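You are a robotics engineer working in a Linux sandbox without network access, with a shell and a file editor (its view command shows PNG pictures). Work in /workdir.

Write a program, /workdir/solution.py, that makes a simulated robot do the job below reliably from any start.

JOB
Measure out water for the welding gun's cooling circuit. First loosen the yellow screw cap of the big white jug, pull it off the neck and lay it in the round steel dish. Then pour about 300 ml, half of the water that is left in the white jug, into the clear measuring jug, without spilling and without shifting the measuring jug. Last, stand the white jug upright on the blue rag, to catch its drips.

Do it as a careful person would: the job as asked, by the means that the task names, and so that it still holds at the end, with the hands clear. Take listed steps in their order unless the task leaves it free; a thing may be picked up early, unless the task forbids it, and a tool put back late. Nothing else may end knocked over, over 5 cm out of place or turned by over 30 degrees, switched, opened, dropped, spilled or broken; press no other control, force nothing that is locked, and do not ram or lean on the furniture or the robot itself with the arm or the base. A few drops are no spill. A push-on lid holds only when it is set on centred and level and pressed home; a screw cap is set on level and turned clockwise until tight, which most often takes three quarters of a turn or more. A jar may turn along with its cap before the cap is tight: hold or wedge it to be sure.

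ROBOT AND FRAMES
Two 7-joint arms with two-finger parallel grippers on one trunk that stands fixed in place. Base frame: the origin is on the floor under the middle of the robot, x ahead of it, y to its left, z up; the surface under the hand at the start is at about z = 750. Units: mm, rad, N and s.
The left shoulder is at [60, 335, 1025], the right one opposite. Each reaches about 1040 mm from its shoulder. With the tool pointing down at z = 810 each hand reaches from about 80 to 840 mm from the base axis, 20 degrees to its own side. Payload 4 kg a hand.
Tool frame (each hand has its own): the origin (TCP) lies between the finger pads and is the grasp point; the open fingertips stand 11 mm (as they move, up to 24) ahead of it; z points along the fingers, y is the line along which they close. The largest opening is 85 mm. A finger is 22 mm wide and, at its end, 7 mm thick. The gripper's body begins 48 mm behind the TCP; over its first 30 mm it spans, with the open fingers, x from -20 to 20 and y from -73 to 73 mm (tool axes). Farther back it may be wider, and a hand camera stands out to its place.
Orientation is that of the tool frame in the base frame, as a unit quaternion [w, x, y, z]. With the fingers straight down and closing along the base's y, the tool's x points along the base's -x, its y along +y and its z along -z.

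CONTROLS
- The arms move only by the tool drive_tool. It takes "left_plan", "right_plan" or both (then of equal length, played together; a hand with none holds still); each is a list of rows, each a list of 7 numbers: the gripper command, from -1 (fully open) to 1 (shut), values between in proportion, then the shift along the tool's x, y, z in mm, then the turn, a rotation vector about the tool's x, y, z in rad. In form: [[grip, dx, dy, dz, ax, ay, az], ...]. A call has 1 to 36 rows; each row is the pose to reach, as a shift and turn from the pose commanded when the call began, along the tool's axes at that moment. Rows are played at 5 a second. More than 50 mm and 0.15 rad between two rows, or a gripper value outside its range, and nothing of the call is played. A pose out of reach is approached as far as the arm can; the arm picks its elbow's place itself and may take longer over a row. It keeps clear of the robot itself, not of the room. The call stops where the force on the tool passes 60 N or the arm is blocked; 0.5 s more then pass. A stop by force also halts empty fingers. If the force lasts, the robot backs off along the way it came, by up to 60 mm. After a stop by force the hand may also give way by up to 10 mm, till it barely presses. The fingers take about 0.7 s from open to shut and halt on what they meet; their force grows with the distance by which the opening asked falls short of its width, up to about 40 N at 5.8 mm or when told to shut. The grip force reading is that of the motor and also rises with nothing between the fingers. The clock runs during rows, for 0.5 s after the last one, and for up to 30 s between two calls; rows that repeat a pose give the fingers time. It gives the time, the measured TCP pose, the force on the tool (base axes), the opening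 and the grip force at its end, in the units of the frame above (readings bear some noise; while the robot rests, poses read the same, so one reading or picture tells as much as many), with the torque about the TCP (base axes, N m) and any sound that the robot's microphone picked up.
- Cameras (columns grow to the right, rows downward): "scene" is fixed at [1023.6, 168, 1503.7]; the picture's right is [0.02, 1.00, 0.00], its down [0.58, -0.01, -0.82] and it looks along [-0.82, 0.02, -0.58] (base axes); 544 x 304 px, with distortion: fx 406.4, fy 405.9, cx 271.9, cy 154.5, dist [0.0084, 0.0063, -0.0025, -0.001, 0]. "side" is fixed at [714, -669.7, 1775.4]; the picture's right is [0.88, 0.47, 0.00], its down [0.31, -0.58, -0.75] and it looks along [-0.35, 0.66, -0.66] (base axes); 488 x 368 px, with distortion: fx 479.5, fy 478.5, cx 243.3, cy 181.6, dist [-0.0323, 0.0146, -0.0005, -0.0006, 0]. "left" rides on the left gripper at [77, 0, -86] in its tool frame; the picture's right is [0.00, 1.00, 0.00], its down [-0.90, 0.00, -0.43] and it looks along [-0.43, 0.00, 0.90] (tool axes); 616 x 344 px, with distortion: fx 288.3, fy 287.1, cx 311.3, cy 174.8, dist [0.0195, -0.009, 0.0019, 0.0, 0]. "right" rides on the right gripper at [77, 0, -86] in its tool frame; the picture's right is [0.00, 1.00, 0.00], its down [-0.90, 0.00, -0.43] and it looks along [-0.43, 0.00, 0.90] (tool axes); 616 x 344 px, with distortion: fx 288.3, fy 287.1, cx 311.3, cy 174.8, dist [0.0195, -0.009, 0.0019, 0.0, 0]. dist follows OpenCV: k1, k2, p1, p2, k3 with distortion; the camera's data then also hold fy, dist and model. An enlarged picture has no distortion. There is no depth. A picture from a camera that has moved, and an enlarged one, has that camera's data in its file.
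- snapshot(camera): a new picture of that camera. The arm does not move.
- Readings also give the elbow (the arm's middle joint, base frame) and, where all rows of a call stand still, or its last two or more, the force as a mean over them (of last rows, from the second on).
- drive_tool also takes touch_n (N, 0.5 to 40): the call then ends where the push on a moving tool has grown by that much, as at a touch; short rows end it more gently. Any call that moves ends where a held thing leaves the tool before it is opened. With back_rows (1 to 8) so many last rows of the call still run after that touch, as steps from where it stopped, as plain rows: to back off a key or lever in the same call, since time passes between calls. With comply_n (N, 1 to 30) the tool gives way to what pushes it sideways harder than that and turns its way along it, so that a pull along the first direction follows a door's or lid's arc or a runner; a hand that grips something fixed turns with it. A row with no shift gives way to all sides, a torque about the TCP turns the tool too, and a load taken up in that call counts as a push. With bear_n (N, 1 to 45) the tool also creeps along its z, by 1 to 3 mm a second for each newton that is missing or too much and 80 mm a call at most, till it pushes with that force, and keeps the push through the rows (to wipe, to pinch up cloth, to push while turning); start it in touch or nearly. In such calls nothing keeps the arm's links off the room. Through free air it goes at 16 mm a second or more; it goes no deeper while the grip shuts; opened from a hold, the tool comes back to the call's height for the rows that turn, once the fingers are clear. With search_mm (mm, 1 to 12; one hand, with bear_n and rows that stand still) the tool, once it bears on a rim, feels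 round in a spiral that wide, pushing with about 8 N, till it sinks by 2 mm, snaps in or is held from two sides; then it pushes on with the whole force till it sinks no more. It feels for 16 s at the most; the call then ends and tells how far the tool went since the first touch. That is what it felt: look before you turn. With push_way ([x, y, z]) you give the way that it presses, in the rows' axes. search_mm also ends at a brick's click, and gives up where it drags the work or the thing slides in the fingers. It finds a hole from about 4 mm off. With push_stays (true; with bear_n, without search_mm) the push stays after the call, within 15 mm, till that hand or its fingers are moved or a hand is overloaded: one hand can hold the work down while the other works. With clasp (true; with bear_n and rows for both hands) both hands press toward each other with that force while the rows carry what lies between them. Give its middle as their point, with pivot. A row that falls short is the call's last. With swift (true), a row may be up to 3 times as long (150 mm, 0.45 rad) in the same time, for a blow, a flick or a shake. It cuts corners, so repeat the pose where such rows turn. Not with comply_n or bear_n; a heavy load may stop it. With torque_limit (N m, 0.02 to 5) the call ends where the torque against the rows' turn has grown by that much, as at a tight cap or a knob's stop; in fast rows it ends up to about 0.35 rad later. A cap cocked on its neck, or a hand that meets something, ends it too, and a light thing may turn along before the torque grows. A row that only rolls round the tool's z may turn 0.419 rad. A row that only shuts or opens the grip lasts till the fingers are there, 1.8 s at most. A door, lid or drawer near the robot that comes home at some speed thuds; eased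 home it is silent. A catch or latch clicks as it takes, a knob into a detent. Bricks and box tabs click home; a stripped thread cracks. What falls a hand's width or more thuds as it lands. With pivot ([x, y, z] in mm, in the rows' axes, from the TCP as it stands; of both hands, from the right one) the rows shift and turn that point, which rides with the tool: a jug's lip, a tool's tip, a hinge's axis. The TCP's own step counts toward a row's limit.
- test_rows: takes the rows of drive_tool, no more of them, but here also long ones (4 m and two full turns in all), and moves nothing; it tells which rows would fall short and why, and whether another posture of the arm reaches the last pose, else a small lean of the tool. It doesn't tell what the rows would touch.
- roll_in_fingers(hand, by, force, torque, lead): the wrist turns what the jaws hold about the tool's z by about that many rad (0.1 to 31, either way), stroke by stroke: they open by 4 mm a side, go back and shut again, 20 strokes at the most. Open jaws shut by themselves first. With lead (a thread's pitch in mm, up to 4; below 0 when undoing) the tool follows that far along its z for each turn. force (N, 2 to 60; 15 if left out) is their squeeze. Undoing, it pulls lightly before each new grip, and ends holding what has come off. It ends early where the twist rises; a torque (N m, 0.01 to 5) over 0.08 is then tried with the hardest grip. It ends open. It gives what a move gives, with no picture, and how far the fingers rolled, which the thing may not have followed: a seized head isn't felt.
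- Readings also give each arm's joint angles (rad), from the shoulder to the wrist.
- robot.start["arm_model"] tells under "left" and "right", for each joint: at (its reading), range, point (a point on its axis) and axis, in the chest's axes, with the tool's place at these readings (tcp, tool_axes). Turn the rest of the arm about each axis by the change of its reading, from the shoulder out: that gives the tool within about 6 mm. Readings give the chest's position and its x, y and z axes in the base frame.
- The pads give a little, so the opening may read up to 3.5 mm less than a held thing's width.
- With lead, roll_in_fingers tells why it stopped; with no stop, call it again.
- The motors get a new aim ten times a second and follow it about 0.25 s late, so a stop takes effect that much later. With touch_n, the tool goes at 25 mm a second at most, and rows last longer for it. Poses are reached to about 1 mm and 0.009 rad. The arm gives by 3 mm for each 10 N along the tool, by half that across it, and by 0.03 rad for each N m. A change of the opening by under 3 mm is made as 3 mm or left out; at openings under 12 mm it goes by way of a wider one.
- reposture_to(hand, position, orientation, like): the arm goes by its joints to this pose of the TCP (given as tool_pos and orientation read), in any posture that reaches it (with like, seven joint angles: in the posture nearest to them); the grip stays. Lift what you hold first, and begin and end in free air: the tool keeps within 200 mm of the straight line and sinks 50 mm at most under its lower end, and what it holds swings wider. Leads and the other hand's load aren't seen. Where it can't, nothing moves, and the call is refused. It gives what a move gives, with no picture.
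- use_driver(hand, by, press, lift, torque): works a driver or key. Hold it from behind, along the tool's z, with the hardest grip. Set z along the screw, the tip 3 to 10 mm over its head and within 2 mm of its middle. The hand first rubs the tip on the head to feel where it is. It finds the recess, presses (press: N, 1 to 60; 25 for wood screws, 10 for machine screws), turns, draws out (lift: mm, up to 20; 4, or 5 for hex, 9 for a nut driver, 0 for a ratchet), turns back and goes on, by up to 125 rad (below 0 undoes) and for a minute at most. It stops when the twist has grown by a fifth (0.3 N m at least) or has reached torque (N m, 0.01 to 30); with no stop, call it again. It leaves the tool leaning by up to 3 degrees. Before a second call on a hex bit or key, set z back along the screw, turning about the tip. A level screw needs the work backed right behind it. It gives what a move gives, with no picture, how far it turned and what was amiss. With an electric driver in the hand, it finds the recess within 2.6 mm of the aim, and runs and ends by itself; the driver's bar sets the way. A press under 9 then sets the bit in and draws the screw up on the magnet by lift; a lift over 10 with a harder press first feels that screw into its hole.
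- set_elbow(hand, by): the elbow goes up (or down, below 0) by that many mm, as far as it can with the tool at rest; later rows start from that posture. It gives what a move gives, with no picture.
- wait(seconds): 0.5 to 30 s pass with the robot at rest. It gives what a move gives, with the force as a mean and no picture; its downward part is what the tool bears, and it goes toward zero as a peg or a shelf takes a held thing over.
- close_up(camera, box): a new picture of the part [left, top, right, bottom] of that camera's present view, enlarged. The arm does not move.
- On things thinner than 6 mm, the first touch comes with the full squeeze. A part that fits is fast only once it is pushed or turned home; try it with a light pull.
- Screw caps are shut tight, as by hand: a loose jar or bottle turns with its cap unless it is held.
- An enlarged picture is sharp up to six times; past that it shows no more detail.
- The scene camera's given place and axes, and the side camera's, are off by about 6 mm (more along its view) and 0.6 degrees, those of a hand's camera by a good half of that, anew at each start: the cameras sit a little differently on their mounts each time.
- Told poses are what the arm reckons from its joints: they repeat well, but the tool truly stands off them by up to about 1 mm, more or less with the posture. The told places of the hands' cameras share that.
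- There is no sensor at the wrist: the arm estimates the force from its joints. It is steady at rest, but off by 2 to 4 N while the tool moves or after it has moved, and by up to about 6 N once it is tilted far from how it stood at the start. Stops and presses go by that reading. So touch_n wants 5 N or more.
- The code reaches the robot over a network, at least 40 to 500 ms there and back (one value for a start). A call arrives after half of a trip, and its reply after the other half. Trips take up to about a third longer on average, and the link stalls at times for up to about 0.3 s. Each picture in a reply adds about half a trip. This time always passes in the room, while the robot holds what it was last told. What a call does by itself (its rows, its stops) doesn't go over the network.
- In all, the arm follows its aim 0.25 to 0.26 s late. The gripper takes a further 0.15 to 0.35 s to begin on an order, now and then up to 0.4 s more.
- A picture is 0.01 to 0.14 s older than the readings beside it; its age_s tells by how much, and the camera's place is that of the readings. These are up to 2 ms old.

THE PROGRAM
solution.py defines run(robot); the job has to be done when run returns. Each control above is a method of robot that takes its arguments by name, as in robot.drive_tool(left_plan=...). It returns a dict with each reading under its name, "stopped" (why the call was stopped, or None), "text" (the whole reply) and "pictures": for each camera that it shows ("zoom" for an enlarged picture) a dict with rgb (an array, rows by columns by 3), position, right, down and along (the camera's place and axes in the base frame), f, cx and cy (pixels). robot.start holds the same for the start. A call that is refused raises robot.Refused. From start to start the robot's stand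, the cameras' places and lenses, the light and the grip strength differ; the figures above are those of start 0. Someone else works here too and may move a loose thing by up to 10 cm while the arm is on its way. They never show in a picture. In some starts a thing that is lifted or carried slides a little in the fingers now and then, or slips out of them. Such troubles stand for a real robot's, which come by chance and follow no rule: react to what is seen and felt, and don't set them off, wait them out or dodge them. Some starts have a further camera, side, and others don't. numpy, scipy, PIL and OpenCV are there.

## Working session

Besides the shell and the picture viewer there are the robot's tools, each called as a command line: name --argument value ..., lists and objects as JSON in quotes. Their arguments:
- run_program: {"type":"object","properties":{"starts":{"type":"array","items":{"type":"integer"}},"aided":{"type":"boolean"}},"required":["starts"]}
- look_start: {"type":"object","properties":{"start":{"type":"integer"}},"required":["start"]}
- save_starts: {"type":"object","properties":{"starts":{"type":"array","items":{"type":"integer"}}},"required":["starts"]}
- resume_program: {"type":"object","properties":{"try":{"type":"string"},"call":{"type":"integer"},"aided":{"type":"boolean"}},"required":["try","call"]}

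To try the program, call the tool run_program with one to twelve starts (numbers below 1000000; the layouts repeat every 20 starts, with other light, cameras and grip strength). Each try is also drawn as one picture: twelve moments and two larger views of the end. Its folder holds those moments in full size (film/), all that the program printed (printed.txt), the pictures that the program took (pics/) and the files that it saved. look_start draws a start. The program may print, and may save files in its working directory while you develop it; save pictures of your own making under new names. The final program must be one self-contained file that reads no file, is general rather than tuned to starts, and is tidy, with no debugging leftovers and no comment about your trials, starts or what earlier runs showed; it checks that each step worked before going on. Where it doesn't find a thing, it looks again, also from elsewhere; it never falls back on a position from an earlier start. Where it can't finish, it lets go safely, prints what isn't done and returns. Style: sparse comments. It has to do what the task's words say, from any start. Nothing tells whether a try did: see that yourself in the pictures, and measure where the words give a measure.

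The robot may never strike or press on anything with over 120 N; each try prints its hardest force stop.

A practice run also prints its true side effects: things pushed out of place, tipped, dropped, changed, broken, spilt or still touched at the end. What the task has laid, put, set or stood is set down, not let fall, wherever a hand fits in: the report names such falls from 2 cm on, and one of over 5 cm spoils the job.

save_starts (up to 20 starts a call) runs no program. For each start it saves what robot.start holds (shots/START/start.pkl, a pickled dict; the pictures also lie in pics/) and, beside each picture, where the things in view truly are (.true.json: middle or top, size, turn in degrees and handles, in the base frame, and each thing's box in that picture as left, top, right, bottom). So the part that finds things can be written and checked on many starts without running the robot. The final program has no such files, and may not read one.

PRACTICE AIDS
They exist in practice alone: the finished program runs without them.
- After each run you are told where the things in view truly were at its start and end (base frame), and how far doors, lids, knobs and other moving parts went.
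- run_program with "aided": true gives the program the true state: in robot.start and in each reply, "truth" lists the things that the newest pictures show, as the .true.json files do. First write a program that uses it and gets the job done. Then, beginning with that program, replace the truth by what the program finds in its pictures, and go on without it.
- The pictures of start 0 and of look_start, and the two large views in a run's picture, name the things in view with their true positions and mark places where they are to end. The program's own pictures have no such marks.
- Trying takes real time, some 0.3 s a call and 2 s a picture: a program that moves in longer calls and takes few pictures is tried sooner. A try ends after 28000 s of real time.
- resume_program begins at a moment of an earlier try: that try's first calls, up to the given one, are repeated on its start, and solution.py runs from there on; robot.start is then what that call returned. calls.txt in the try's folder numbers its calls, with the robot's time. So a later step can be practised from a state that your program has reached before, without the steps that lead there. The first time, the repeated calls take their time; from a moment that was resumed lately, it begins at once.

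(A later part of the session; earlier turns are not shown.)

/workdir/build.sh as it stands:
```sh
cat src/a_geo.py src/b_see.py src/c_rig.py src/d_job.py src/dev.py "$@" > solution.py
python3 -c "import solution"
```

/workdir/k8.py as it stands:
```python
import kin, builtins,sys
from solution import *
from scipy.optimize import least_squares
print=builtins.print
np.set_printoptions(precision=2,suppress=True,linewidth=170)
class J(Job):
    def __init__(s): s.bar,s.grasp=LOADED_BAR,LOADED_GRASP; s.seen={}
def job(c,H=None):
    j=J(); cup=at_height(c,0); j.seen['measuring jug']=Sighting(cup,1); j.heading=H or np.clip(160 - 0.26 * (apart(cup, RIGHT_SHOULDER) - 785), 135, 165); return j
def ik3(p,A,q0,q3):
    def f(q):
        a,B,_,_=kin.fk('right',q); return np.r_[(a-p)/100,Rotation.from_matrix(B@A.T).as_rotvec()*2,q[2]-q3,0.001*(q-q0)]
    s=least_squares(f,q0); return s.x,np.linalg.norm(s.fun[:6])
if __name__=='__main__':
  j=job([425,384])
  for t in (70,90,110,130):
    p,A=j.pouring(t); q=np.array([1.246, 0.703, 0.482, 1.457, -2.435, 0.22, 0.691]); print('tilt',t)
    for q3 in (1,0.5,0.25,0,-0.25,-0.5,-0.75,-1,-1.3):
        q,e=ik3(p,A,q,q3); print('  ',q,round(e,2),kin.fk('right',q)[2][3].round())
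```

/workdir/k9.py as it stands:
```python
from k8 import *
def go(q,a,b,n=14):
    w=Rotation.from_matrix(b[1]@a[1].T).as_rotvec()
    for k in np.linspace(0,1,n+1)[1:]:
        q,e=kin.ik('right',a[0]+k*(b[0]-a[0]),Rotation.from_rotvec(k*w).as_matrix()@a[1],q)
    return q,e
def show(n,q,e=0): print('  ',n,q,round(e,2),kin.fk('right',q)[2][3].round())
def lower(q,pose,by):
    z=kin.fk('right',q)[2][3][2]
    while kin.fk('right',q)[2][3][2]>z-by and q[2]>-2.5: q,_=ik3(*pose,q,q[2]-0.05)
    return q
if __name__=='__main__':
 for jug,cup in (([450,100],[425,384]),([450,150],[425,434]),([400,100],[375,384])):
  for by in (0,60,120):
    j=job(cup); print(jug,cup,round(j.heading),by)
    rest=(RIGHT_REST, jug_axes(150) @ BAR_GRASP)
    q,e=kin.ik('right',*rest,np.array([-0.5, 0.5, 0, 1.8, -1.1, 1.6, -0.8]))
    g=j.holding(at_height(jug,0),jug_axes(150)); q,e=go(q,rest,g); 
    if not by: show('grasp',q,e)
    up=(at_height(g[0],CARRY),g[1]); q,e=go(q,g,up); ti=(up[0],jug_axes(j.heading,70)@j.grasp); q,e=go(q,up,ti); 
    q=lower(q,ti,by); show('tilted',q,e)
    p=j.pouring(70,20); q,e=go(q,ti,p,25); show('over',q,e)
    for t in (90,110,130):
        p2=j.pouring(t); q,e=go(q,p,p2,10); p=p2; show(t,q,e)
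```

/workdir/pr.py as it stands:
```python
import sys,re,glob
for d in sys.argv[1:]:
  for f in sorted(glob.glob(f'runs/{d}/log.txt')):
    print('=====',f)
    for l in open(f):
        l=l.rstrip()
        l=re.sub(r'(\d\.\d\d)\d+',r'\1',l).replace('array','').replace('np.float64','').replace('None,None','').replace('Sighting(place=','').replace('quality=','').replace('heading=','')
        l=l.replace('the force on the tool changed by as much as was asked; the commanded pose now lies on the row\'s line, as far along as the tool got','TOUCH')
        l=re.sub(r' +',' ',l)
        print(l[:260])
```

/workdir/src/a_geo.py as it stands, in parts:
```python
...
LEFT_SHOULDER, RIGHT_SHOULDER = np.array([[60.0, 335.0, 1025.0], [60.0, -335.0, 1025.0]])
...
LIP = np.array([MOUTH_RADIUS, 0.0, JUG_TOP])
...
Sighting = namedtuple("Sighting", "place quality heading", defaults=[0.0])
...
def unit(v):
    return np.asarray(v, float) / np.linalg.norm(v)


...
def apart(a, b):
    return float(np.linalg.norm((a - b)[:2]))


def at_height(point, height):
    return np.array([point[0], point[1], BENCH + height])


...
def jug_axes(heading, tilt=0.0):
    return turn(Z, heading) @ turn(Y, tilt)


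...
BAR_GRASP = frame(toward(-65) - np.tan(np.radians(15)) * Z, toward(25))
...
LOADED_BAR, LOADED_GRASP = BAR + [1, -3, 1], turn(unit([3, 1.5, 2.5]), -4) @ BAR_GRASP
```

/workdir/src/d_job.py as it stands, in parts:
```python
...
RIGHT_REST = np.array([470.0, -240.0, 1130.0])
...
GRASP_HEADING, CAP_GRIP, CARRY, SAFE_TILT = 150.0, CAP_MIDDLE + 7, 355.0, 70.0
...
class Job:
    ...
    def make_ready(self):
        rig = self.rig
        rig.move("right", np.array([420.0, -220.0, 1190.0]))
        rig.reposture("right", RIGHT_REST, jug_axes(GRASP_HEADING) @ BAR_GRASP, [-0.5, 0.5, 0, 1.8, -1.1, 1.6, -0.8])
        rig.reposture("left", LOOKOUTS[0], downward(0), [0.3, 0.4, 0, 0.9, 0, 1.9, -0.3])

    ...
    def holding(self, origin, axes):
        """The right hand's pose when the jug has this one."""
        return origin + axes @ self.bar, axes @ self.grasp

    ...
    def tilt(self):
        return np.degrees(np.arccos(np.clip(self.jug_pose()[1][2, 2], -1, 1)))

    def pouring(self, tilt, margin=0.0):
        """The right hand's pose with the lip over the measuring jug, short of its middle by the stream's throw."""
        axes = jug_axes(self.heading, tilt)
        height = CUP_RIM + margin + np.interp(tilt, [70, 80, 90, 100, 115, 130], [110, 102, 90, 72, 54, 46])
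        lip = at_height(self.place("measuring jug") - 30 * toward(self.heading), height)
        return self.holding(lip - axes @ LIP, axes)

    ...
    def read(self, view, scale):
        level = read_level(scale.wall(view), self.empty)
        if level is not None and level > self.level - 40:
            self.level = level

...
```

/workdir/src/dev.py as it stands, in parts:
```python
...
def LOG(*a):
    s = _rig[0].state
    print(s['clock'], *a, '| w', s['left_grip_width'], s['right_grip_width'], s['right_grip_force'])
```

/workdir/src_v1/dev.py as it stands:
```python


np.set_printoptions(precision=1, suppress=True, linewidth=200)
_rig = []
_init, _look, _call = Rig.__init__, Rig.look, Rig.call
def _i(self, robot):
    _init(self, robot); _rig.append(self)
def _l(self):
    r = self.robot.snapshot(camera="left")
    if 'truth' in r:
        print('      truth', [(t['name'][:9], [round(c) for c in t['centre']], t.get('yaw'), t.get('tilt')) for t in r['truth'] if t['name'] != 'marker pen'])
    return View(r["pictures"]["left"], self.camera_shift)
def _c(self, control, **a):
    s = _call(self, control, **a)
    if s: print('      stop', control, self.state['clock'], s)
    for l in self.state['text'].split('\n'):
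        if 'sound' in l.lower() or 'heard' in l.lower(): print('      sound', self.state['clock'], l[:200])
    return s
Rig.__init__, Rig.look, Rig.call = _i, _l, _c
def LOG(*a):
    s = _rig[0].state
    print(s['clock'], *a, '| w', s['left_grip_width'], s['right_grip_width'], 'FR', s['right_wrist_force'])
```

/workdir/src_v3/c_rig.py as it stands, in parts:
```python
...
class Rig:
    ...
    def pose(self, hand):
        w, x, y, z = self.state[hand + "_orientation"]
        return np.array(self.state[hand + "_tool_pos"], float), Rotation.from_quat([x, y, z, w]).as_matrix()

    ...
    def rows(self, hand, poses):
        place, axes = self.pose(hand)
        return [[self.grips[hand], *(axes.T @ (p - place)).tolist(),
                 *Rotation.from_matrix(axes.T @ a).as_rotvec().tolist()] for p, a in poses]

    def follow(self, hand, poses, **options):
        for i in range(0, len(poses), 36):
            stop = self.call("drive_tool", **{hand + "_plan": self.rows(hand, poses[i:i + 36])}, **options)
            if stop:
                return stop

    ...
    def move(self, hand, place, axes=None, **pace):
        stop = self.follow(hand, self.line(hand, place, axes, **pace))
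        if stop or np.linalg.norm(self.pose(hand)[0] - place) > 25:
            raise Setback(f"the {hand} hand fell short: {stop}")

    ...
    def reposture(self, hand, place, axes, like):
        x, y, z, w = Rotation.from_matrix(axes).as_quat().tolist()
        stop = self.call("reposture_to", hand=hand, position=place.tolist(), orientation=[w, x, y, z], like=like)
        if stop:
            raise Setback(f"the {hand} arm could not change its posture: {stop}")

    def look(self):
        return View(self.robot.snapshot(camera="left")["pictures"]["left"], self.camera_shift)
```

```bash
cd /workdir; cat > k11.py <<'E'
from k9 import *
def dev(j,qa,qb):
    out=[]
    p0,A0=kin.fk('right',qa)[:2]
    for k in np.linspace(0,1,11):
        p,A=kin.fk('right',qa+k*(qb-qa))[:2]; Aj=A@j.grasp.T; Aj0=A0@j.grasp.T
        d=(p+Aj@(LIP-j.bar))-(p0+Aj0@(LIP-j.bar))
        out.append([*d,np.degrees(Rotation.from_matrix(A@A0.T).magnitude())])
    out=np.array(out); return out[np.abs(out).argmax(0),range(4)].round()
def near(p,like):
    q=np.array(like)
    q,e=kin.ik('right',*p,q,w=0.01); q,e=kin.ik('right',*p,q,w=0.001); return q,e
POUR=[0.45,0.9,-0.95,1.33,-1.25,-0.45,0.0]; BACK=[0.45,0.45,-0.3,1.7,-1.9,0.3,0.3]
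for jug,cup in (([450,100],[425,384]),([450,150],[425,434]),([400,100],[375,384]),([400,100],[300,320]),([450,150],[495,500]),([450,150],[520,400]),([400,100],[330,480])):
    j=job(cup); print(jug,cup,round(j.heading))
    rest=(RIGHT_REST, jug_axes(150) @ BAR_GRASP)
    q,e=kin.ik('right',*rest,np.array([-0.5, 0.5, 0, 1.8, -1.1, 1.6, -0.8]))
    g=j.holding(at_height(jug,0),jug_axes(150)); q,e=go(q,rest,g); 
    up=(at_height(g[0],CARRY),g[1]); q,e=go(q,g,up); ti=(up[0],jug_axes(j.heading,70)@j.grasp); q,e=go(q,up,ti); 
    p=j.pouring(70,20); q,e=go(q,ti,p,25); show('over',q,e)
    q2,e=near(p,POUR); show('flip',q2,e); print('      dev',dev(j,q,q2)); q=q2
    for t in (90,110,125,92):
        p2=j.pouring(t); q,e=go(q,p,p2,10); p=p2
        if t==125: show(t,q,e)
    g=j.holding(at_height([jug[0]-37,jug[1]-242],CARRY-160),jug_axes(170)); way=(g[0]-p[0])*170/apart(g[0],p[0]); p2=(at_height(p[0]+way,CARRY),j.pouring(70)[1])
    q,e=go(q,p,p2,10); show('way',q,e); q2,e=near(p2,BACK); show('back',q2,e); print('      dev',dev(j,q,q2)); q=q2
    q,e=go(q,p2,g,25); p2=(at_height(g[0],160),g[1]); q,e=go(q,g,p2); show('down',q,e)
E
python3 k11.py
```

```text
[450, 100] [425, 384] 154
   over [ 0.65  0.72 -0.36  1.35 -2.03  0.02  0.43] 0.0 [ 283. -168. 1343.]
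   flip [ 0.37  0.9  -0.98  1.34 -1.36 -0.33  0.13] 0.0 [ 367. -219. 1290.]
      dev [-18.  -2. -27.   4.]
   125 [ 0.8   0.89 -0.73  1.51 -0.75 -0.98  0.14] 0.0 [ 291. -103. 1294.]
   way [-0.09  0.68 -1.21  1.8  -1.06 -0.26 -0.23] 0.0 [ 317. -362. 1356.]
   back [ 0.49  0.38 -0.24  1.82 -2.02  0.3   0.4 ] 0.0 [ 199. -263. 1416.]
      dev [-34. -11. -63.  10.]
   down [-0.27  1.01 -0.05  1.65 -1.05  1.56 -0.45] 0.0 [ 401. -430. 1251.]
[450, 150] [425, 434] 143
   over [ 1.15  0.71  0.28  1.33 -2.74  0.01  0.68] 0.0 [ 177.  -81. 1343.]
   flip [ 0.55  0.9  -0.94  1.3  -1.21 -0.62 -0.17] 0.0 [ 342. -167. 1292.]
      dev [ -55.  -23. -102.   15.]
   125 [ 1.05  0.98 -0.6   1.19 -1.02 -1.11  0.28] 0.0 [ 240.  -32. 1261.]
   way [ 0.17  0.61 -1.08  1.79 -1.06 -0.54 -0.47] 0.0 [ 295. -299. 1373.]
   back [ 1.18  0.38  0.42  1.83 -2.54  0.22  0.58] 0.0 [ 126. -185. 1414.]
      dev [ -58.  -33. -122.   19.]
   down [-0.07  0.99  0.11  1.69 -1.21  1.62 -0.4 ] 0.0 [ 412. -359. 1254.]
[400, 100] [375, 384] 160
   over [ 0.63  0.71 -0.44  1.4  -1.96  0.04  0.43] 0.0 [ 283. -176. 1346.]
   flip [ 0.38  0.88 -1.    1.39 -1.36 -0.29  0.15] 0.0 [ 362. -219. 1296.]
      dev [-15.  -3. -22.   3.]
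   125 [ 0.78  0.87 -0.8   1.6  -0.69 -0.99  0.11] 0.0 [ 291. -110. 1299.]
   way [-0.11  0.68 -1.28  1.86 -1.05 -0.25 -0.22] 0.0 [ 318. -368. 1356.]
   back [ 0.48  0.35 -0.29  1.87 -1.97  0.34  0.39] 0.0 [ 188. -270. 1421.]
      dev [-34. -13. -64.  10.]
   down [-0.29  0.96 -0.04  1.83 -1.03  1.51 -0.33] 0.0 [ 388. -433. 1268.]
[400, 100] [300, 320] 165
   over [ 0.68  0.52 -0.28  1.69 -2.14  0.26  0.55] 0.0 [ 226. -203. 1390.]
   flip [ 0.2   0.85 -1.2   1.68 -1.07 -0.35 -0.1 ] 0.0 [ 367. -278. 1308.]
      dev [-43. -19. -65.  11.]
   125 [ 0.7   0.8  -0.96  1.91 -0.63 -1.15  0.03] 0.0 [ 295. -145. 1321.]
   way [-0.36  0.67 -1.46  2.03 -0.99 -0.17 -0.21] 0.0 [ 295. -430. 1359.]
   back [ 0.35  0.23 -0.3   2.05 -1.82  0.52  0.34] 0.0 [ 149. -304. 1435.]
      dev [-39. -16. -78.  13.]
   down [-0.26  0.95 -0.    1.83 -1.05  1.54 -0.32] 0.0 [ 390. -425. 1268.]
[450, 150] [495, 500] 135
   over [ 1.17  0.92  0.37  0.92 -2.88 -0.26  0.66] 0.0 [ 197.  -24. 1279.]
   flip [ 0.72  1.06 -0.91  0.89 -1.36 -0.72  0.06] 0.0 [ 338.  -96. 1237.]
      dev [-43. -11. -90.  11.]
   125 [ 1.18  1.27 -0.6   0.47 -1.17 -1.05  0.69] 0.0 [ 219.   38. 1154.]
   way [ 0.41  0.73 -0.97  1.54 -1.21 -0.71 -0.34] 0.0 [ 316. -229. 1343.]
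   back [ 0.72  0.55 -0.36  1.55 -1.31 -0.38 -0.54] 0.0 [ 228. -189. 1384.]
      dev [ -5.   4. -15.   1.]
   down [-0.43  1.07 -0.47  1.68 -0.91  1.24 -0.61] 0.0 [ 392. -487. 1231.]
[450, 150] [520, 400] 139
   over [ 0.92  0.75  0.11  1.23 -2.61 -0.04  0.65] 0.0 [ 238. -105. 1332.]
   flip [ 0.45  0.93 -0.92  1.21 -1.29 -0.55 -0.04] 0.0 [ 364. -191. 1280.]
      dev [-43.  -7. -73.  10.]
   125 [ 0.93  1.   -0.58  1.14 -1.01 -1.03  0.3 ] 0.0 [ 276.  -53. 1256.]
   way [ 0.09  0.63 -1.06  1.75 -1.08 -0.51 -0.43] 0.0 [ 303. -316. 1368.]
   back [ 1.02  0.4   0.35  1.78 -2.47  0.21  0.53] 0.0 [ 152. -191. 1411.]
      dev [ -55.  -23. -112.   17.]
   down [-0.12  0.99  0.03  1.69 -1.17  1.56 -0.42] 0.0 [ 409. -377. 1255.]
[400, 100] [330, 480] 141
   over [ 1.56  0.76  0.66  1.36 -3.05 -0.06  0.7 ] 0.0 [  69.  -38. 1328.]
   flip [ 0.76  0.88 -0.92  1.32 -1.2  -0.82 -0.31] 0.0 [ 298. -115. 1297.]
      dev [ -61.  -55. -162.   22.]
   125 [ 1.27  1.06 -0.59  1.   -1.12 -1.26  0.38] 0.0 [ 176.   17. 1233.]
   way [ 0.43  0.57 -1.03  1.81 -1.15 -0.75 -0.56] 0.0 [ 266. -245. 1382.]
   back [ 1.78  0.47  0.94  1.86 -2.59  0.17  0.36] 0.0 [  27. -139. 1398.]
      dev [ -47.  -58. -171.   24.]
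   down [ 0.07  1.01  0.51  1.85 -1.22  1.89 -0.15] 0.0 [ 418. -310. 1245.]
```

```bash
cd /workdir; for d in 010_start0 012_start2 012_start3 013_start3 014_start3; do echo == $d; grep -n "heading *=\|HEADING *=\|HEADING,.*=" runs/$d/solution.py | grep -v "def \|find_heading" | cut -c1-170 | head -4; grep -E "stop|Setback|over cup|SETB" runs/$d/printed.txt | grep -v "force on the tool changed" | cut -c1-200 | head -8; done; grep -E "^[0-9.]+ tilt" runs/014_start3/printed.txt | tail -12 | cut -c1-150
```

```text
== 010_start0
323:GRASP_HEADING, POUR_HEADING = 150.0, 160.0
483:        heading = self.rag_seen()
486:        heading = self.rag_seen()
      stop drive_tool 159.0 stopped in row 4 (right hand): the arm was blocked; the commanded pose is now the measured one
      stop drive_tool 161.4 stopped in row 9 (right hand): the arm was blocked; the commanded pose is now the measured one
      stop drive_tool 163.9 stopped in row 10 (right hand): the arm was blocked; the commanded pose is now the measured one
stops so far: 3
stopped in row 10 (right hand): the arm was blocked; the commanded pose is now the measured one
== 012_start2
391:GRASP_HEADING, CAP_GRIP, CARRY, SAFE_TILT = 150.0, CAP_MIDDLE + 7, 355.0, 80.0
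458:        jug, _, heading = self.seen["capped jug"]
601:        self.heading = np.clip(160 - 0.26 * (apart(self.place("measuring jug"), RIGHT_SHOULDER) - 785), 135, 165)
647:        heading = self.rag_seen(0.6)
== 012_start3
391:GRASP_HEADING, CAP_GRIP, CARRY, SAFE_TILT = 150.0, CAP_MIDDLE + 7, 355.0, 80.0
458:        jug, _, heading = self.seen["capped jug"]
601:        self.heading = np.clip(160 - 0.26 * (apart(self.place("measuring jug"), RIGHT_SHOULDER) - 785), 135, 165)
647:        heading = self.rag_seen(0.6)
== 013_start3
391:GRASP_HEADING, CAP_GRIP, CARRY, SAFE_TILT = 150.0, CAP_MIDDLE + 7, 355.0, 80.0
458:        jug, _, heading = self.seen["capped jug"]
601:        self.heading = np.clip(160 - 0.26 * (apart(self.place("measuring jug"), RIGHT_SHOULDER) - 785), 135, 165)
647:        heading = self.rag_seen(0.6)
      stop roll_in_fingers 88.7 it has come off its thread and is still held
134.8 over cup [-1.6  2.2  0.8] [1.438, 0.784, 0.593, 1.201, -2.623, -0.241, 0.632] | w 85.3 24.1 35.8 FR [-0.7, 1.5, -6.8]
== 014_start3
401:GRASP_HEADING, CAP_GRIP, CARRY, SAFE_TILT = 150.0, CAP_MIDDLE + 7, 355.0, 70.0
410:        self.heading = GRASP_HEADING
468:        jug, _, heading = self.seen["capped jug"]
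598:        self.heading = np.clip(160 - 0.26 * (apart(cup, RIGHT_SHOULDER) - 785), 135, 165)
      stop roll_in_fingers 90.1 it has come off its thread and is still held
137.2 over cup [ 1.5 -0.7  0.8] [1.218, 0.721, 0.354, 1.319, -2.648, -0.014, 0.529] | w 85.3 23.5 35.0 FR [-1.1, 1.8, -6.4]
173.8 SETBACK pour the white jug's mouth is not to be seen | w 85.3 24.1 34.9 FR [-0.5, 0.8, -3.7]
153.2 tilt 105.0 kept 677 level 0 rate 1.0 target 300 missing 299 rim 0.32 | w 85.3 24.1 35.7 FR [-0.3, 0.9, -5.3]
154.0 tilt 105.9 kept 623 level 0 rate 1.0 target 300 missing 299 rim 0.36 | w 85.3 24.1 35.9 FR [-1.2, 0.2, -6.6]
155.4 tilt 106.7 kept 573 level 0 rate 1.0 target 300 missing 299 rim 0.33 | w 85.3 24.1 35.7 FR [-0.1, 0.9, -6.0]
156.2 tilt 108.4 kept 527 level 0 rate 1.0 target 300 missing 299 rim 0.30 | w 85.3 24.1 35.0 FR [-0.7, 0.6, -6.6]
157.2 tilt 109.3 kept 482 level 4 rate 2.1 target 300 missing 295 rim 0.29 | w 85.3 24.1 35.8 FR [-0.3, 2.1, -6.3]
158.1 tilt 110.5 kept 437 level 30 rate 15.7 target 300 missing 256 rim 0.26 | w 85.3 24.1 35.3 FR [-2.0, 1.0, -6.3]
159.0 tilt 112.1 kept 392 level 78 rate 41.5 target 300 missing 187 rim 0.24 | w 85.3 24.1 35.6 FR [-0.3, 0.5, -5.1]
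160.0 tilt 114.0 kept 347 level 108 rate 41.2 target 300 missing 156 rim 0.26 | w 85.3 24.1 36.3 FR [-1.1, -0.2, -5.3]
161.0 tilt 116.1 kept 302 level 243 rate 82.1 target 345 missing 29 rim 0.28 | w 85.3 24.1 35.9 FR [-1.2, 1.3, -5.3]
168.2 tilt 112.7 kept 370 level 203 rate 1.0 target 345 missing 141 rim 0.34 | w 85.3 24.1 35.5 FR [-1.2, 0.6, -3.2]
169.1 tilt 114.8 kept 328 level 205 rate 1.9 target 345 missing 138 rim 0.30 | w 85.3 24.1 35.8 FR [-0.9, 0.4, -5.5]
169.9 tilt 116.9 kept 287 level 216 rate 7.7 target 345 missing 122 rim 0.27 | w 85.3 24.1 36.2 FR [-1.5, 0.3, -4.4]
```

```bash
cd /workdir; cat > src/x1.py <<'E'
def run(robot):
    import builtins
    P = builtins.print
    j = Job(robot); rig = j.rig
    j.make_ready()
    rig.move('left', np.array([400., 600, 1200]))
    j.bar, j.grasp = LOADED_BAR, LOADED_GRASP
    def show(n):
        s = rig.state; P(n, '%.1f' % j.tilt(), np.round(s['right_joint angles'], 2).tolist(), np.round(s['right_elbow']).tolist(), s['stopped'])
    for jug, cup in (([450, 100], [425, 384]), ([450, 150], [425, 434]), ([400, 100], [375, 384])):
        cup = at_height(cup, 0); j.seen['measuring jug'] = Sighting(cup, 1); j.heading = np.clip(160 - 0.26 * (apart(cup, RIGHT_SHOULDER) - 785), 135, 165)
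        g = j.holding(at_height(jug, CARRY - 160), jug_axes(150))
        rig.move('right', *g); rig.move('right', g[0], jug_axes(j.heading, 70) @ j.grasp); rig.move('right', *j.pouring(70, 20)); show('over')
        rig.follow('right', [j.pouring(t) for t in range(72, 109, 2)]); show(108)
        for t in range(110, 130, 2):
            rig.follow('right', [j.pouring(t)])
            if j.tilt() < t - 1.5:
                show(t); P([l for l in rig.state['text'].split('\n') if ':' not in l[:22]][:3]); P(robot.test_rows(right_plan=rig.rows('right', [j.pouring(t + 2)]))['text'][:300]); break
        else: show(t)
        rig.follow('right', [j.pouring(t) for t in range(int(j.tilt()), 69, -4)]); rig.move('right', RIGHT_REST, jug_axes(150) @ BAR_GRASP)
E
sh build.sh src/x1.py
```

```text
(no output)
```

run_program --starts '[4]' --aided true

```text
start 4: the program ran to its end; ended at 111 s after 42 calls; force stops 0; side effects: none; picture: runs/020_start4/film.png
truly, at the start (base frame, mm): deionised water jug middle [450.0, 100.0, 884.0], turned -90.0 degrees; measuring jug middle [445.0, 380.0, 822.0], turned 0.0 degrees; shop rag middle [413.0, -142.0, 753.0], its own corners [[316.0, -48.0, 753.0], [317.0, -233.0, 753.0], [503.0, -233.0, 755.0], [503.0, -48.0, 753.0]], 100% lying open; lid middle [450.0, 100.0, 1010.0], turned -90.0 degrees; marker pen middle [568.0, -140.0, 759.0], turned -95.0 degrees; worn electrode cap middle [630.0, -35.0, 761.0], turned -90.0 degrees; reinforcing bracket middle [610.0, 42.0, 775.0], turned -83.0 degrees; worn electrode cap middle [630.0, -125.0, 761.0], turned -90.0 degrees; worn electrode cap middle [650.0, -80.0, 761.0], turned -90.0 degrees
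truly, at the end (base frame, mm): deionised water jug middle [450.0, 100.0, 884.0], turned -90.0 degrees; measuring jug middle [445.0, 380.0, 822.0], turned 0.0 degrees; shop rag middle [413.0, -142.0, 753.0], its own corners [[316.0, -48.0, 753.0], [317.0, -233.0, 753.0], [503.0, -233.0, 755.0], [503.0, -48.0, 753.0]], 100% lying open; lid middle [450.0, 100.0, 1010.0], turned -90.0 degrees; marker pen middle [568.0, -140.0, 759.0], turned -95.0 degrees; clamp switch middle [441.0, -530.0, 839.0], turned to 0.0 degrees (shut 0.0, open 60.0); worn electrode cap middle [630.0, -125.0, 761.0], turned -90.0 degrees; blue air valve middle [465.0, 805.0, 832.0], turned to 0.0 degrees (shut 0.0, open 90.0); blue reset button middle [355.0, -530.0, 834.0], slid to -0.0 (shut 0.0, open 4.0); parts dish middle [420.0, 580.0, 771.0], turned -90.0 degrees; worn electrode cap middle [650.0, -80.0, 761.0], turned -90.0 degrees
truly, parts that move: clamp switch turns from 0 (shut) to 60 (open) degrees: 0 at the start, 0 to 0 on the way, 0 at the end; blue reset button slides from 0 (shut) to 4 (open) mm: -0 at the start, -0 to -0 on the way, -0 at the end; blue air valve turns from 0 (shut) to 90 (open) degrees: 0 at the start, 0 to 0 on the way, 0 at the end; yellow toggle lever turns from 0 (shut) to 60 (open) degrees: -0.1 at the start, -0.1 to -0.1 on the way, -0.1 at the end
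over 69.8 [0.65, 0.72, -0.35, 1.35, -1.95, 0.02, 0.34] [283.0, -168.0, 1343.0] None
108 107.9 [1.61, 0.86, 0.96, 1.52, -2.68, 0.29, 0.87] [54.0, -7.0, 1294.0] None
118 114.5 [1.64, 0.87, 0.92, 1.54, -3.04, 0.28, 1.31] [46.0, -5.0, 1292.0] None
["right hand out of reach, approached as far as the arm can: row 1 (row 1: the arm would meet the robot's body; short by 8.0 mm and 0.07 rad)", "right joints allow a turn about the tool's z of: [4.363, 0.0]"]
right hand would fall short: row 1 (row 1: the arm would meet the robot's body; short by 12.0 mm and 0.105 rad; another posture of the arm reaches the last pose)
over 70.0 [1.14, 0.71, 0.26, 1.33, -2.67, 0.0, 0.61] [180.0, -83.0, 1344.0] None
108 108.1 [1.64, 0.93, 0.86, 1.29, -2.0, -0.17, 0.08] [44.0, 10.0, 1272.0] None
128 128.2 [1.63, 0.97, 0.63, 1.21, -1.67, -0.52, 0.13] [46.0, 19.0, 1259.0] None
over 70.1 [0.95, 0.66, 0.13, 1.42, -1.77, 0.3, -0.03] [214.0, -123.0, 1357.0] None
108 107.9 [1.65, 0.8, 0.91, 1.61, -2.72, 0.37, 0.99] [45.0, -23.0, 1313.0] None
114 112.3 [1.65, 0.79, 0.84, 1.61, -2.98, 0.34, 1.33] [43.0, -27.0, 1316.0] None
["right hand out of reach, approached as far as the arm can: row 1 (row 1: the arm would meet the robot's body; short by 4.0 mm and 0.035 rad)", "right joints allow a turn about the tool's z of: [4.363, 0.0]"]
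right hand would fall short: row 1 (row 1: the arm would meet the robot's body; short by 8.0 mm and 0.07 rad; another posture of the arm reaches the last pose)
```

```bash
cd /workdir; cat > k12.py <<'E'
from k9 import *
def dev(j,qa,qb):
    out=[]
    p0,A0=kin.fk('right',qa)[:2]
    for k in np.linspace(0,1,11):
        p,A=kin.fk('right',qa+k*(qb-qa))[:2]; Aj=A@j.grasp.T; Aj0=A0@j.grasp.T
        d=(p+Aj@(LIP-j.bar))-(p0+Aj0@(LIP-j.bar))
        out.append([*d,np.degrees(Rotation.from_matrix(A@A0.T).magnitude())])
    out=np.array(out); return out[np.abs(out).argmax(0),range(4)].round()
def near(p,like):
    q=np.array(like)
    q,e=kin.ik('right',*p,q,w=0.01); q,e=kin.ik('right',*p,q,w=0.001); return q,e
def swivel(j,p,q,like,n):
    q0=q
    for k in np.linspace(0,1,n+1)[1:]:
        q2,e=near(p,q0+k*(np.array(like)-q0)); print('       ',q2,dev(j,q,q2)); q=q2
    return q
POUR=[0.5,0.85,-0.8,1.33,-1.2,-0.35,-0.1]; BACK=[1.0,0.7,0.15,1.35,-2.1,0.25,0.3]
for jug,cup in (([450,100],[425,384]),([450,150],[425,434]),([400,100],[375,384]),([400,100],[300,320]),([450,150],[495,500]),([400,100],[330,480])):
    j=job(cup); print(jug,cup,round(j.heading))
    rest=(RIGHT_REST, jug_axes(150) @ BAR_GRASP)
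    q,e=kin.ik('right',*rest,np.array([-0.5, 0.5, 0, 1.8, -1.1, 1.6, -0.8]))
    g=j.holding(at_height(jug,0),jug_axes(150)); q,e=go(q,rest,g); 
    up=(at_height(g[0],CARRY),g[1]); q,e=go(q,g,up); ti=(up[0],jug_axes(j.heading,70)@j.grasp); q,e=go(q,up,ti); 
    p=j.pouring(70,20); q,e=go(q,ti,p,25); show('over',q,e)
    q=swivel(j,p,q,POUR,4)
    for t in (90,110,125,92,70):
        p2=j.pouring(t,20*(t==70)); q,e=go(q,p,p2,10); p=p2
        if t==125: show(t,q,e)
    q=swivel(j,p,q,BACK,4)
    g=j.holding(at_height([jug[0]-37,jug[1]-242],CARRY-160),jug_axes(170)); way=(g[0]-p[0])*170/apart(g[0],p[0]); p2=(at_height(p[0]+way,CARRY),j.pouring(70)[1])
    q,e=go(q,p,p2,10); q,e=go(q,p2,g,25); p2=(at_height(g[0],160),g[1]); q,e=go(q,g,p2); show('down',q,e)
E
sh build.sh; python3 k12.py
```

```text
[450, 100] [425, 384] 154
   over [ 0.65  0.72 -0.36  1.35 -2.03  0.02  0.43] 0.0 [ 283. -168. 1343.]
        [ 0.66  0.72 -0.33  1.35 -1.89  0.03  0.28] [0. 0. 0. 0.]
        [ 0.5   0.78 -0.66  1.34 -1.42 -0.14 -0.02] [-5. -1. -8.  1.]
        [ 0.47  0.8  -0.72  1.34 -1.42 -0.17  0.02] [-0.  0. -0.  0.]
        [ 0.43  0.84 -0.82  1.34 -1.4  -0.23  0.06] [-0.  0. -0.  0.]
   125 [ 0.85  0.85 -0.63  1.51 -0.78 -0.93  0.08] 0.0 [ 273.  -99. 1304.]
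        [ 0.5   0.78 -0.65  1.34 -1.42 -0.13 -0.02] [-1.  1. -1.  0.]
        [ 0.68  0.71 -0.3   1.35 -1.8   0.05  0.17] [-4. -1. -8.  1.]
        [ 0.67  0.71 -0.32  1.35 -1.83  0.04  0.21] [0. 0. 0. 0.]
        [ 0.92  0.68  0.13  1.36 -1.73  0.25 -0.1 ] [ 1.  2. -5.  0.]
   down [-0.04  1.02  0.31  1.66 -1.21  1.79 -0.34] 0.0 [ 419. -352. 1244.]
[450, 150] [425, 434] 143
   over [ 1.15  0.71  0.28  1.33 -2.74  0.01  0.68] 0.0 [ 177.  -81. 1343.]
        [ 1.15  0.71  0.29  1.33 -2.46  0.01  0.39] [0. 0. 0. 0.]
        [ 0.84  0.73 -0.29  1.32 -1.4  -0.27 -0.38] [-11.  -9. -29.   4.]
        [ 0.71  0.77 -0.54  1.31 -1.34 -0.4  -0.3 ] [-1.  0. -3.  0.]
        [ 0.6   0.85 -0.8   1.31 -1.26 -0.54 -0.22] [-1.  1. -3.  0.]
   125 [ 1.09  0.96 -0.49  1.19 -1.08 -1.05  0.25] 0.0 [ 222.  -29. 1270.]
        [ 0.7   0.78 -0.56  1.31 -1.33 -0.41 -0.3 ] [-1.  1. -2.  0.]
        [ 0.82  0.73 -0.33  1.32 -1.39 -0.29 -0.37] [-1.  0. -2.  0.]
        [ 0.93  0.71 -0.12  1.32 -1.44 -0.19 -0.43] [-0.  0. -2.  0.]
        [ 1.16  0.71  0.29  1.33 -2.24  0.01  0.17] [ -4.  -5. -16.   2.]
   down [ 0.12  1.03  0.41  1.7  -1.34  1.82 -0.34] 0.0 [ 419. -293. 1241.]
[400, 100] [375, 384] 160
   over [ 0.63  0.71 -0.44  1.4  -1.96  0.04  0.43] 0.0 [ 283. -176. 1346.]
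        [ 0.64  0.7  -0.41  1.4  -1.86  0.06  0.31] [0. 0. 0. 0.]
        [ 0.47  0.79 -0.76  1.39 -1.38 -0.13  0.01] [ -6.  -2. -10.   2.]
        [ 0.47  0.79 -0.77  1.39 -1.38 -0.14  0.02] [-0.  0. -0.  0.]
        [ 0.45  0.81 -0.8   1.39 -1.38 -0.16  0.04] [-0.  0. -0.  0.]
   125 [ 0.83  0.83 -0.7   1.6  -0.71 -0.95  0.05] 0.0 [ 273. -106. 1311.]
        [ 0.49  0.78 -0.72  1.39 -1.37 -0.12 -0.02] [-0.  0. -0.  0.]
        [ 0.69  0.69 -0.33  1.4  -1.78  0.1   0.19] [ -5.  -1. -10.   1.]
        [ 0.79  0.67 -0.15  1.41 -1.74  0.18  0.07] [ 0.  0. -1.  0.]
        [ 0.94  0.66  0.11  1.41 -1.76  0.31 -0.02] [ 0.  0. -2.  0.]
   down [-0.04  0.97  0.33  1.84 -1.16  1.75 -0.21] 0.0 [ 409. -351. 1259.]
[400, 100] [300, 320] 165
   over [ 0.68  0.52 -0.28  1.69 -2.14  0.26  0.55] 0.0 [ 226. -203. 1390.]
        [ 0.69  0.52 -0.26  1.7  -2.13  0.27  0.53] [ 0.  0. -0.  0.]
        [ 0.7   0.52 -0.25  1.7  -2.12  0.27  0.52] [ 0.  0. -0.  0.]
        [ 0.22  0.81 -1.14  1.68 -1.03 -0.3  -0.18] [-38. -19. -61.  10.]
        [ 0.23  0.79 -1.12  1.68 -1.01 -0.28 -0.21] [-0.  0. -0.  0.]
   125 [ 0.73  0.77 -0.89  1.91 -0.63 -1.11 -0.02] 0.0 [ 280. -144. 1331.]
        [ 0.23  0.79 -1.11  1.68 -1.01 -0.28 -0.22] [0. 0. 0. 0.]
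        [ 0.75  0.51 -0.18  1.7  -2.08  0.3   0.47] [-38. -20. -64.  10.]
        [ 0.82  0.51 -0.08  1.7  -2.05  0.34  0.4 ] [ 0.  0. -0.  0.]
        [ 0.94  0.5   0.1   1.71 -2.01  0.41  0.3 ] [ 0.  0. -1.  0.]
   down [-0.03  0.98  0.35  1.84 -1.17  1.77 -0.2 ] 0.0 [ 410. -347. 1258.]
[450, 150] [495, 500] 135
   over [ 1.17  0.92  0.37  0.92 -2.88 -0.26  0.66] 0.0 [ 197.  -24. 1279.]
        [ 1.09  0.91  0.16  0.92 -2.45 -0.3   0.38] [-0. -1. -3.  0.]
        [ 0.97  0.91 -0.14  0.91 -2.02 -0.39  0.14] [-2. -1. -6.  1.]
        [ 0.84  0.96 -0.49  0.9  -1.68 -0.54  0.05] [-3. -0. -7.  1.]
        [ 0.75  1.03 -0.81  0.89 -1.43 -0.68  0.05] [-3.  1. -4.  1.]
   125 [ 1.19  1.26 -0.52  0.47 -1.24 -1.03  0.69] 0.0 [ 213.   39. 1158.]
        [ 0.82  0.97 -0.55  0.9  -1.63 -0.56  0.05] [-2.  1. -3.  0.]
        [ 0.91  0.93 -0.3   0.91 -1.85 -0.46  0.09] [-1.  0. -3.  0.]
        [ 0.99  0.91 -0.09  0.91 -2.08 -0.38  0.17] [-1. -0. -2.  0.]
        [ 1.05  0.9   0.06  0.92 -2.29 -0.32  0.28] [-0. -0. -1.  0.]
   down [-0.01  1.    0.2   1.69 -1.25  1.67 -0.38] 0.0 [ 414. -340. 1252.]
[400, 100] [330, 480] 141
   over [ 1.56  0.76  0.66  1.36 -3.05 -0.06  0.7 ] 0.0 [  69.  -38. 1328.]
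        [ 1.54  0.75  0.62  1.36 -2.68 -0.07  0.34] [-0. -0. -0.  0.]
        [ 1.5   0.73  0.54  1.36 -2.22 -0.09 -0.07] [-0. -1. -1.  0.]
        [ 0.98  0.74 -0.41  1.33 -1.4  -0.55 -0.43] [ -7. -13. -53.   6.]
        [ 0.81  0.83 -0.79  1.32 -1.25 -0.75 -0.35] [-3.  1. -7.  1.]
   125 [ 1.3   1.04 -0.5   1.   -1.19 -1.21  0.36] 0.0 [ 163.   17. 1240.]
        [ 0.92  0.76 -0.54  1.33 -1.35 -0.61 -0.4 ] [-2.  0. -3.  0.]
        [ 1.06  0.71 -0.26  1.34 -1.46 -0.48 -0.45] [-1.  0. -3.  0.]
        [ 1.25  0.69  0.09  1.35 -1.62 -0.31 -0.46] [-1. -0. -6.  1.]
        [ 1.51  0.73  0.55  1.36 -2.27 -0.09 -0.03] [ -1.  -5. -17.   2.]
   down [ 0.07  1.01  0.51  1.85 -1.22  1.89 -0.15] 0.0 [ 418. -310. 1245.]
```

```bash
cd /workdir; python3 - <<'E'
p='src/c_rig.py'; s=open(p).read()
s=s.replace('''    def look(self):''','''    def swivel(self, hand, like):
        """Changes the arm's posture in short steps, so that the tool stays nearly at rest."""
        place, axes = self.pose(hand)
        for joints in np.linspace(self.state[hand + "_joint angles"], like, 5)[1:]:
            self.reposture(hand, place, axes, joints.tolist())
            LOG('swivel', np.round(self.state[hand + "_joint angles"], 2).tolist())

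    def look(self):''')
open(p,'w').write(s)
E
cat > src/x1.py <<'E'
def run(robot):
    import builtins
    P = builtins.print
    j = Job(robot); rig = j.rig
    j.make_ready()
    rig.move('left', np.array([400., 600, 1200]))
    j.bar, j.grasp = LOADED_BAR, LOADED_GRASP
    POUR=[0.5,0.85,-0.8,1.33,-1.2,-0.35,-0.1]; BACK=[1.0,0.7,0.15,1.35,-2.1,0.25,0.3]
    def show(n):
        s = rig.state; print(n, '%.1f' % j.tilt(), np.round(s['right_joint angles'], 2).tolist(), np.round(s['right_elbow']).tolist(), s['stopped'])
    for jug, cup in (([450, 100], [425, 384]), ([450, 150], [425, 434]), ([400, 100], [375, 384]),([400,100],[300,320]),([400,100],[330,480])):
        cup = at_height(cup, 0); j.seen['measuring jug'] = Sighting(cup, 1); j.heading = np.clip(160 - 0.26 * (apart(cup, RIGHT_SHOULDER) - 785), 135, 165)
        g = j.holding(at_height(jug, CARRY - 160), jug_axes(150))
        rig.move('right', *g); rig.move('right', g[0], jug_axes(j.heading, 70) @ j.grasp); rig.move('right', *j.pouring(70, 60)); show('over')
        try:
            rig.swivel('right', POUR); rig.move('right', *j.pouring(90))
            rig.follow('right', [j.pouring(t) for t in range(92, 131, 2)]); show(130)
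            rig.follow('right', [j.pouring(t) for t in range(int(j.tilt()), 89, -4)]);  rig.move('right', *j.pouring(70, 60))
            rig.swivel('right', BACK)
        except Setback as e: print(e)
        rig.move('right', RIGHT_REST, jug_axes(150) @ BAR_GRASP); show('rest')
        rig.reposture("right", RIGHT_REST, jug_axes(GRASP_HEADING) @ BAR_GRASP, [-0.5, 0.5, 0, 1.8, -1.1, 1.6, -0.8])
E
sh build.sh src/x1.py
```

```text
(no output)
```

run_program --starts '[4]' --aided true

```text
start 4: the program ran to its end; ended at 233 s after 89 calls; force stops 0; side effects: none; picture: runs/021_start4/film.png
truly, at the start (base frame, mm): deionised water jug middle [450.0, 100.0, 884.0], turned -90.0 degrees; measuring jug middle [445.0, 380.0, 822.0], turned 0.0 degrees; shop rag middle [413.0, -142.0, 753.0], its own corners [[316.0, -48.0, 753.0], [317.0, -233.0, 753.0], [503.0, -233.0, 755.0], [503.0, -48.0, 753.0]], 100% lying open; lid middle [450.0, 100.0, 1010.0], turned -90.0 degrees; marker pen middle [568.0, -140.0, 759.0], turned -95.0 degrees; worn electrode cap middle [630.0, -35.0, 761.0], turned -90.0 degrees; reinforcing bracket middle [610.0, 42.0, 775.0], turned -83.0 degrees; worn electrode cap middle [630.0, -125.0, 761.0], turned -90.0 degrees; worn electrode cap middle [650.0, -80.0, 761.0], turned -90.0 degrees
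truly, at the end (base frame, mm): deionised water jug middle [450.0, 100.0, 884.0], turned -90.0 degrees; measuring jug middle [445.0, 380.0, 822.0], turned 0.0 degrees; shop rag middle [413.0, -142.0, 753.0], its own corners [[316.0, -48.0, 753.0], [317.0, -233.0, 753.0], [503.0, -233.0, 755.0], [503.0, -48.0, 753.0]], 100% lying open; lid middle [450.0, 100.0, 1010.0], turned -90.0 degrees; marker pen middle [568.0, -140.0, 759.0], turned -95.0 degrees; clamp switch middle [441.0, -530.0, 839.0], turned to 0.0 degrees (shut 0.0, open 60.0); worn electrode cap middle [630.0, -125.0, 761.0], turned -90.0 degrees; blue air valve middle [465.0, 805.0, 832.0], turned to 0.0 degrees (shut 0.0, open 90.0); blue reset button middle [355.0, -530.0, 834.0], slid to -0.0 (shut 0.0, open 4.0); parts dish middle [420.0, 580.0, 771.0], turned -90.0 degrees; worn electrode cap middle [650.0, -80.0, 761.0], turned -90.0 degrees
truly, parts that move: clamp switch turns from 0 (shut) to 60 (open) degrees: 0 at the start, 0 to 0 on the way, 0 at the end; blue reset button slides from 0 (shut) to 4 (open) mm: -0 at the start, -0 to -0 on the way, -0 at the end; blue air valve turns from 0 (shut) to 90 (open) degrees: 0 at the start, 0 to 0 on the way, 0 at the end; yellow toggle lever turns from 0 (shut) to 60 (open) degrees: -0.1 at the start, -0.1 to -0.1 on the way, -0.1 at the end
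```

```bash
cd /workdir; python3 pr.py 021_start4 | grep -v '^ T' | sed 's/| w.*//'
```

```text
===== runs/021_start4/log.txt
over 69.9 [0.43, 0.8, -0.84, 1.27, -1.79, -0.26, 0.44] [334.0, -213.0, 1322.0] None
36.8 swivel [0.41, 0.82, -0.9, 1.27, -1.73, -0.3, 0.41] 
37.8 swivel [0.41, 0.82, -0.9, 1.27, -1.73, -0.3, 0.41] 
38.6 swivel [0.41, 0.82, -0.9, 1.27, -1.73, -0.3, 0.41] 
40.4 swivel [0.31, 0.99, -1.28, 1.27, -1.43, -0.55, 0.39] 
130 129.9 [0.78, 0.96, -0.86, 1.5, -0.69, -1.11, 0.26] [309.0, -95.0, 1270.0] None
52.2 swivel [0.39, 0.83, -0.95, 1.28, -1.67, -0.32, 0.39] 
53.6 swivel [0.45, 0.78, -0.78, 1.28, -1.84, -0.23, 0.45] 
54.5 swivel [0.45, 0.78, -0.78, 1.28, -1.84, -0.23, 0.45] 
58.5 swivel [1.11, 0.67, 0.49, 1.31, -1.57, 0.42, -0.43] 
rest 3.1 [-0.15, 0.48, 0.5, 1.79, -1.21, 1.91, -0.74] [254.0, -366.0, 1397.0] None
over 69.8 [1.07, 0.66, 0.13, 1.26, -2.48, -0.12, 0.49] [189.0, -104.0, 1355.0] None
74.8 swivel [0.98, 0.66, -0.03, 1.26, -2.05, -0.17, 0.14] 
76.2 swivel [0.91, 0.67, -0.16, 1.26, -1.87, -0.23, 0.02] 
77.9 swivel [0.74, 0.72, -0.5, 1.25, -1.62, -0.38, -0.06] 
79.5 swivel [0.61, 0.8, -0.8, 1.24, -1.45, -0.54, -0.05] 
130 129.6 [1.15, 0.97, -0.42, 1.18, -1.09, -1.06, 0.28] [206.0, -17.0, 1265.0] None
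91.5 swivel [0.74, 0.71, -0.48, 1.25, -1.63, -0.37, -0.05] 
93.0 swivel [0.85, 0.68, -0.27, 1.26, -1.79, -0.27, -0.0] 
94.4 swivel [0.95, 0.66, -0.08, 1.26, -2.01, -0.19, 0.13] 
96.5 swivel [1.04, 0.66, 0.09, 1.26, -2.4, -0.13, 0.43] 
rest 3.4 [-1.15, 1.44, -2.0, 1.75, -2.75, -1.03, 0.9] [215.0, -716.0, 1088.0] None
over 69.9 [0.86, 0.62, -0.01, 1.35, -1.35, 0.26, -0.4] [222.0, -148.0, 1368.0] None
119.2 swivel [0.82, 0.62, -0.08, 1.35, -1.31, 0.23, -0.41] 
121.0 swivel [0.77, 0.63, -0.17, 1.35, -1.21, 0.19, -0.47] 
121.9 swivel [0.76, 0.63, -0.19, 1.35, -1.19, 0.18, -0.48] 
125.5 swivel [0.35, 0.87, -1.09, 1.33, -1.61, -0.35, 0.42] 
130 129.9 [0.86, 0.86, -0.7, 1.61, -0.68, -1.02, 0.1] [271.0, -95.0, 1303.0] None
137.9 swivel [0.41, 0.8, -0.94, 1.32, -1.81, -0.26, 0.53] 
139.8 swivel [0.48, 0.74, -0.75, 1.32, -2.13, -0.15, 0.74] 
141.1 swivel [0.5, 0.73, -0.7, 1.32, -2.27, -0.13, 0.85] 
146.2 swivel [1.02, 0.62, 0.27, 1.35, -1.51, 0.39, -0.35] 
rest 3.3 [-0.2, 0.48, 0.44, 1.78, -1.19, 1.89, -0.75] [250.0, -374.0, 1398.0] None
over 69.9 [0.6, 0.49, -0.4, 1.63, -1.71, 0.18, 0.14] [223.0, -224.0, 1398.0] None
160.8 swivel [0.61, 0.48, -0.39, 1.63, -1.73, 0.18, 0.14] 
161.6 swivel [0.61, 0.48, -0.39, 1.63, -1.72, 0.18, 0.14] 
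164.1 swivel [0.34, 0.6, -0.84, 1.62, -1.32, -0.05, -0.09] 
165.1 swivel [0.34, 0.6, -0.84, 1.62, -1.3, -0.05, -0.12] 
130 129.6 [0.82, 0.75, -0.8, 1.92, -0.64, -1.15, -0.01] [259.0, -128.0, 1336.0] None
176.4 swivel [0.36, 0.59, -0.8, 1.62, -1.24, -0.04, -0.18] 
178.8 swivel [0.75, 0.46, -0.18, 1.63, -1.68, 0.26, 0.04] 
180.1 swivel [0.87, 0.45, 0.0, 1.64, -1.7, 0.33, 0.01] 
182.1 swivel [1.2, 0.48, 0.49, 1.65, -1.77, 0.53, -0.07] 
rest 2.8 [-0.16, 0.49, 0.48, 1.78, -1.21, 1.92, -0.73] [259.0, -368.0, 1394.0] None
over 70.4 [1.47, 0.69, 0.5, 1.28, -2.6, -0.2, 0.36] [92.0, -62.0, 1348.0] None
198.7 swivel [1.35, 0.66, 0.27, 1.28, -2.15, -0.27, 0.01] 
200.2 swivel [1.23, 0.66, 0.05, 1.26, -1.94, -0.36, -0.1] 
202.3 swivel [0.97, 0.71, -0.46, 1.26, -1.57, -0.59, -0.21] 
203.8 swivel [0.85, 0.77, -0.72, 1.25, -1.44, -0.72, -0.2] 
130 122.0 [1.08, 1.49, -1.77, 1.01, -0.17, -1.64, 0.84] [268.0, 34.0, 1064.0] None
218.2 swivel [0.68, 1.28, -1.79, 1.26, -0.76, -1.36, 0.14] 
221.0 swivel [0.73, 0.88, -1.04, 1.26, -1.25, -0.89, -0.17] 
224.6 swivel [1.24, 0.65, 0.07, 1.28, -1.91, -0.33, -0.14] 
227.0 swivel [1.44, 0.67, 0.44, 1.29, -2.43, -0.2, 0.22] 
rest 3.4 [-0.46, 0.46, 0.06, 1.77, -1.12, 1.74, -0.81] [225.0, -418.0, 1402.0] None
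```

```bash
cd /workdir; cat > k13.py <<'E'
from k9 import *
j=job([425,384])
def gap(p,A):
    q,e=kin.ik('right',p,A,np.array([0.3,0.5,-0.5,1.7,-1.6,0.1,0.2])); pts=kin.fk('right',q)[2]
    line=unit(pts[5]-pts[1]); f=unit(pts[5]-pts[3])
    return np.degrees(np.arccos(line@A[:,2])-np.arccos(line@f))
for z in (355,385):
  for H in (145,150,155,160):
    A=jug_axes(H,70)@j.grasp
    print(z,H,[[round(gap(at_height([x,y],z),A)) for y in (60,100,140,180,220)] for x in (500,540)])
E
python3 k13.py
```

```text
355 145 [[-13, -13, -12, -11, -9], [-10, -10, -10, -9, -7]]
355 150 [[-10, -10, -11, -10, -8], [-6, -7, -7, -7, -6]]
355 155 [[-5, -7, -7, -7, -6], [-1, -3, -4, -4, -3]]
355 160 [[0, -2, -3, -3, -3], [4, 2, 1, 1, 1]]
385 145 [[-7, -7, -7, -6, -4], [-5, -5, -5, -4, -2]]
385 150 [[-4, -5, -5, -4, -3], [-1, -2, -2, -2, -1]]
385 155 [[0, -1, -2, -2, -1], [3, 2, 1, 1, 2]]
385 160 [[5, 3, 2, 1, 2], [9, 7, 6, 5, 5]]
```

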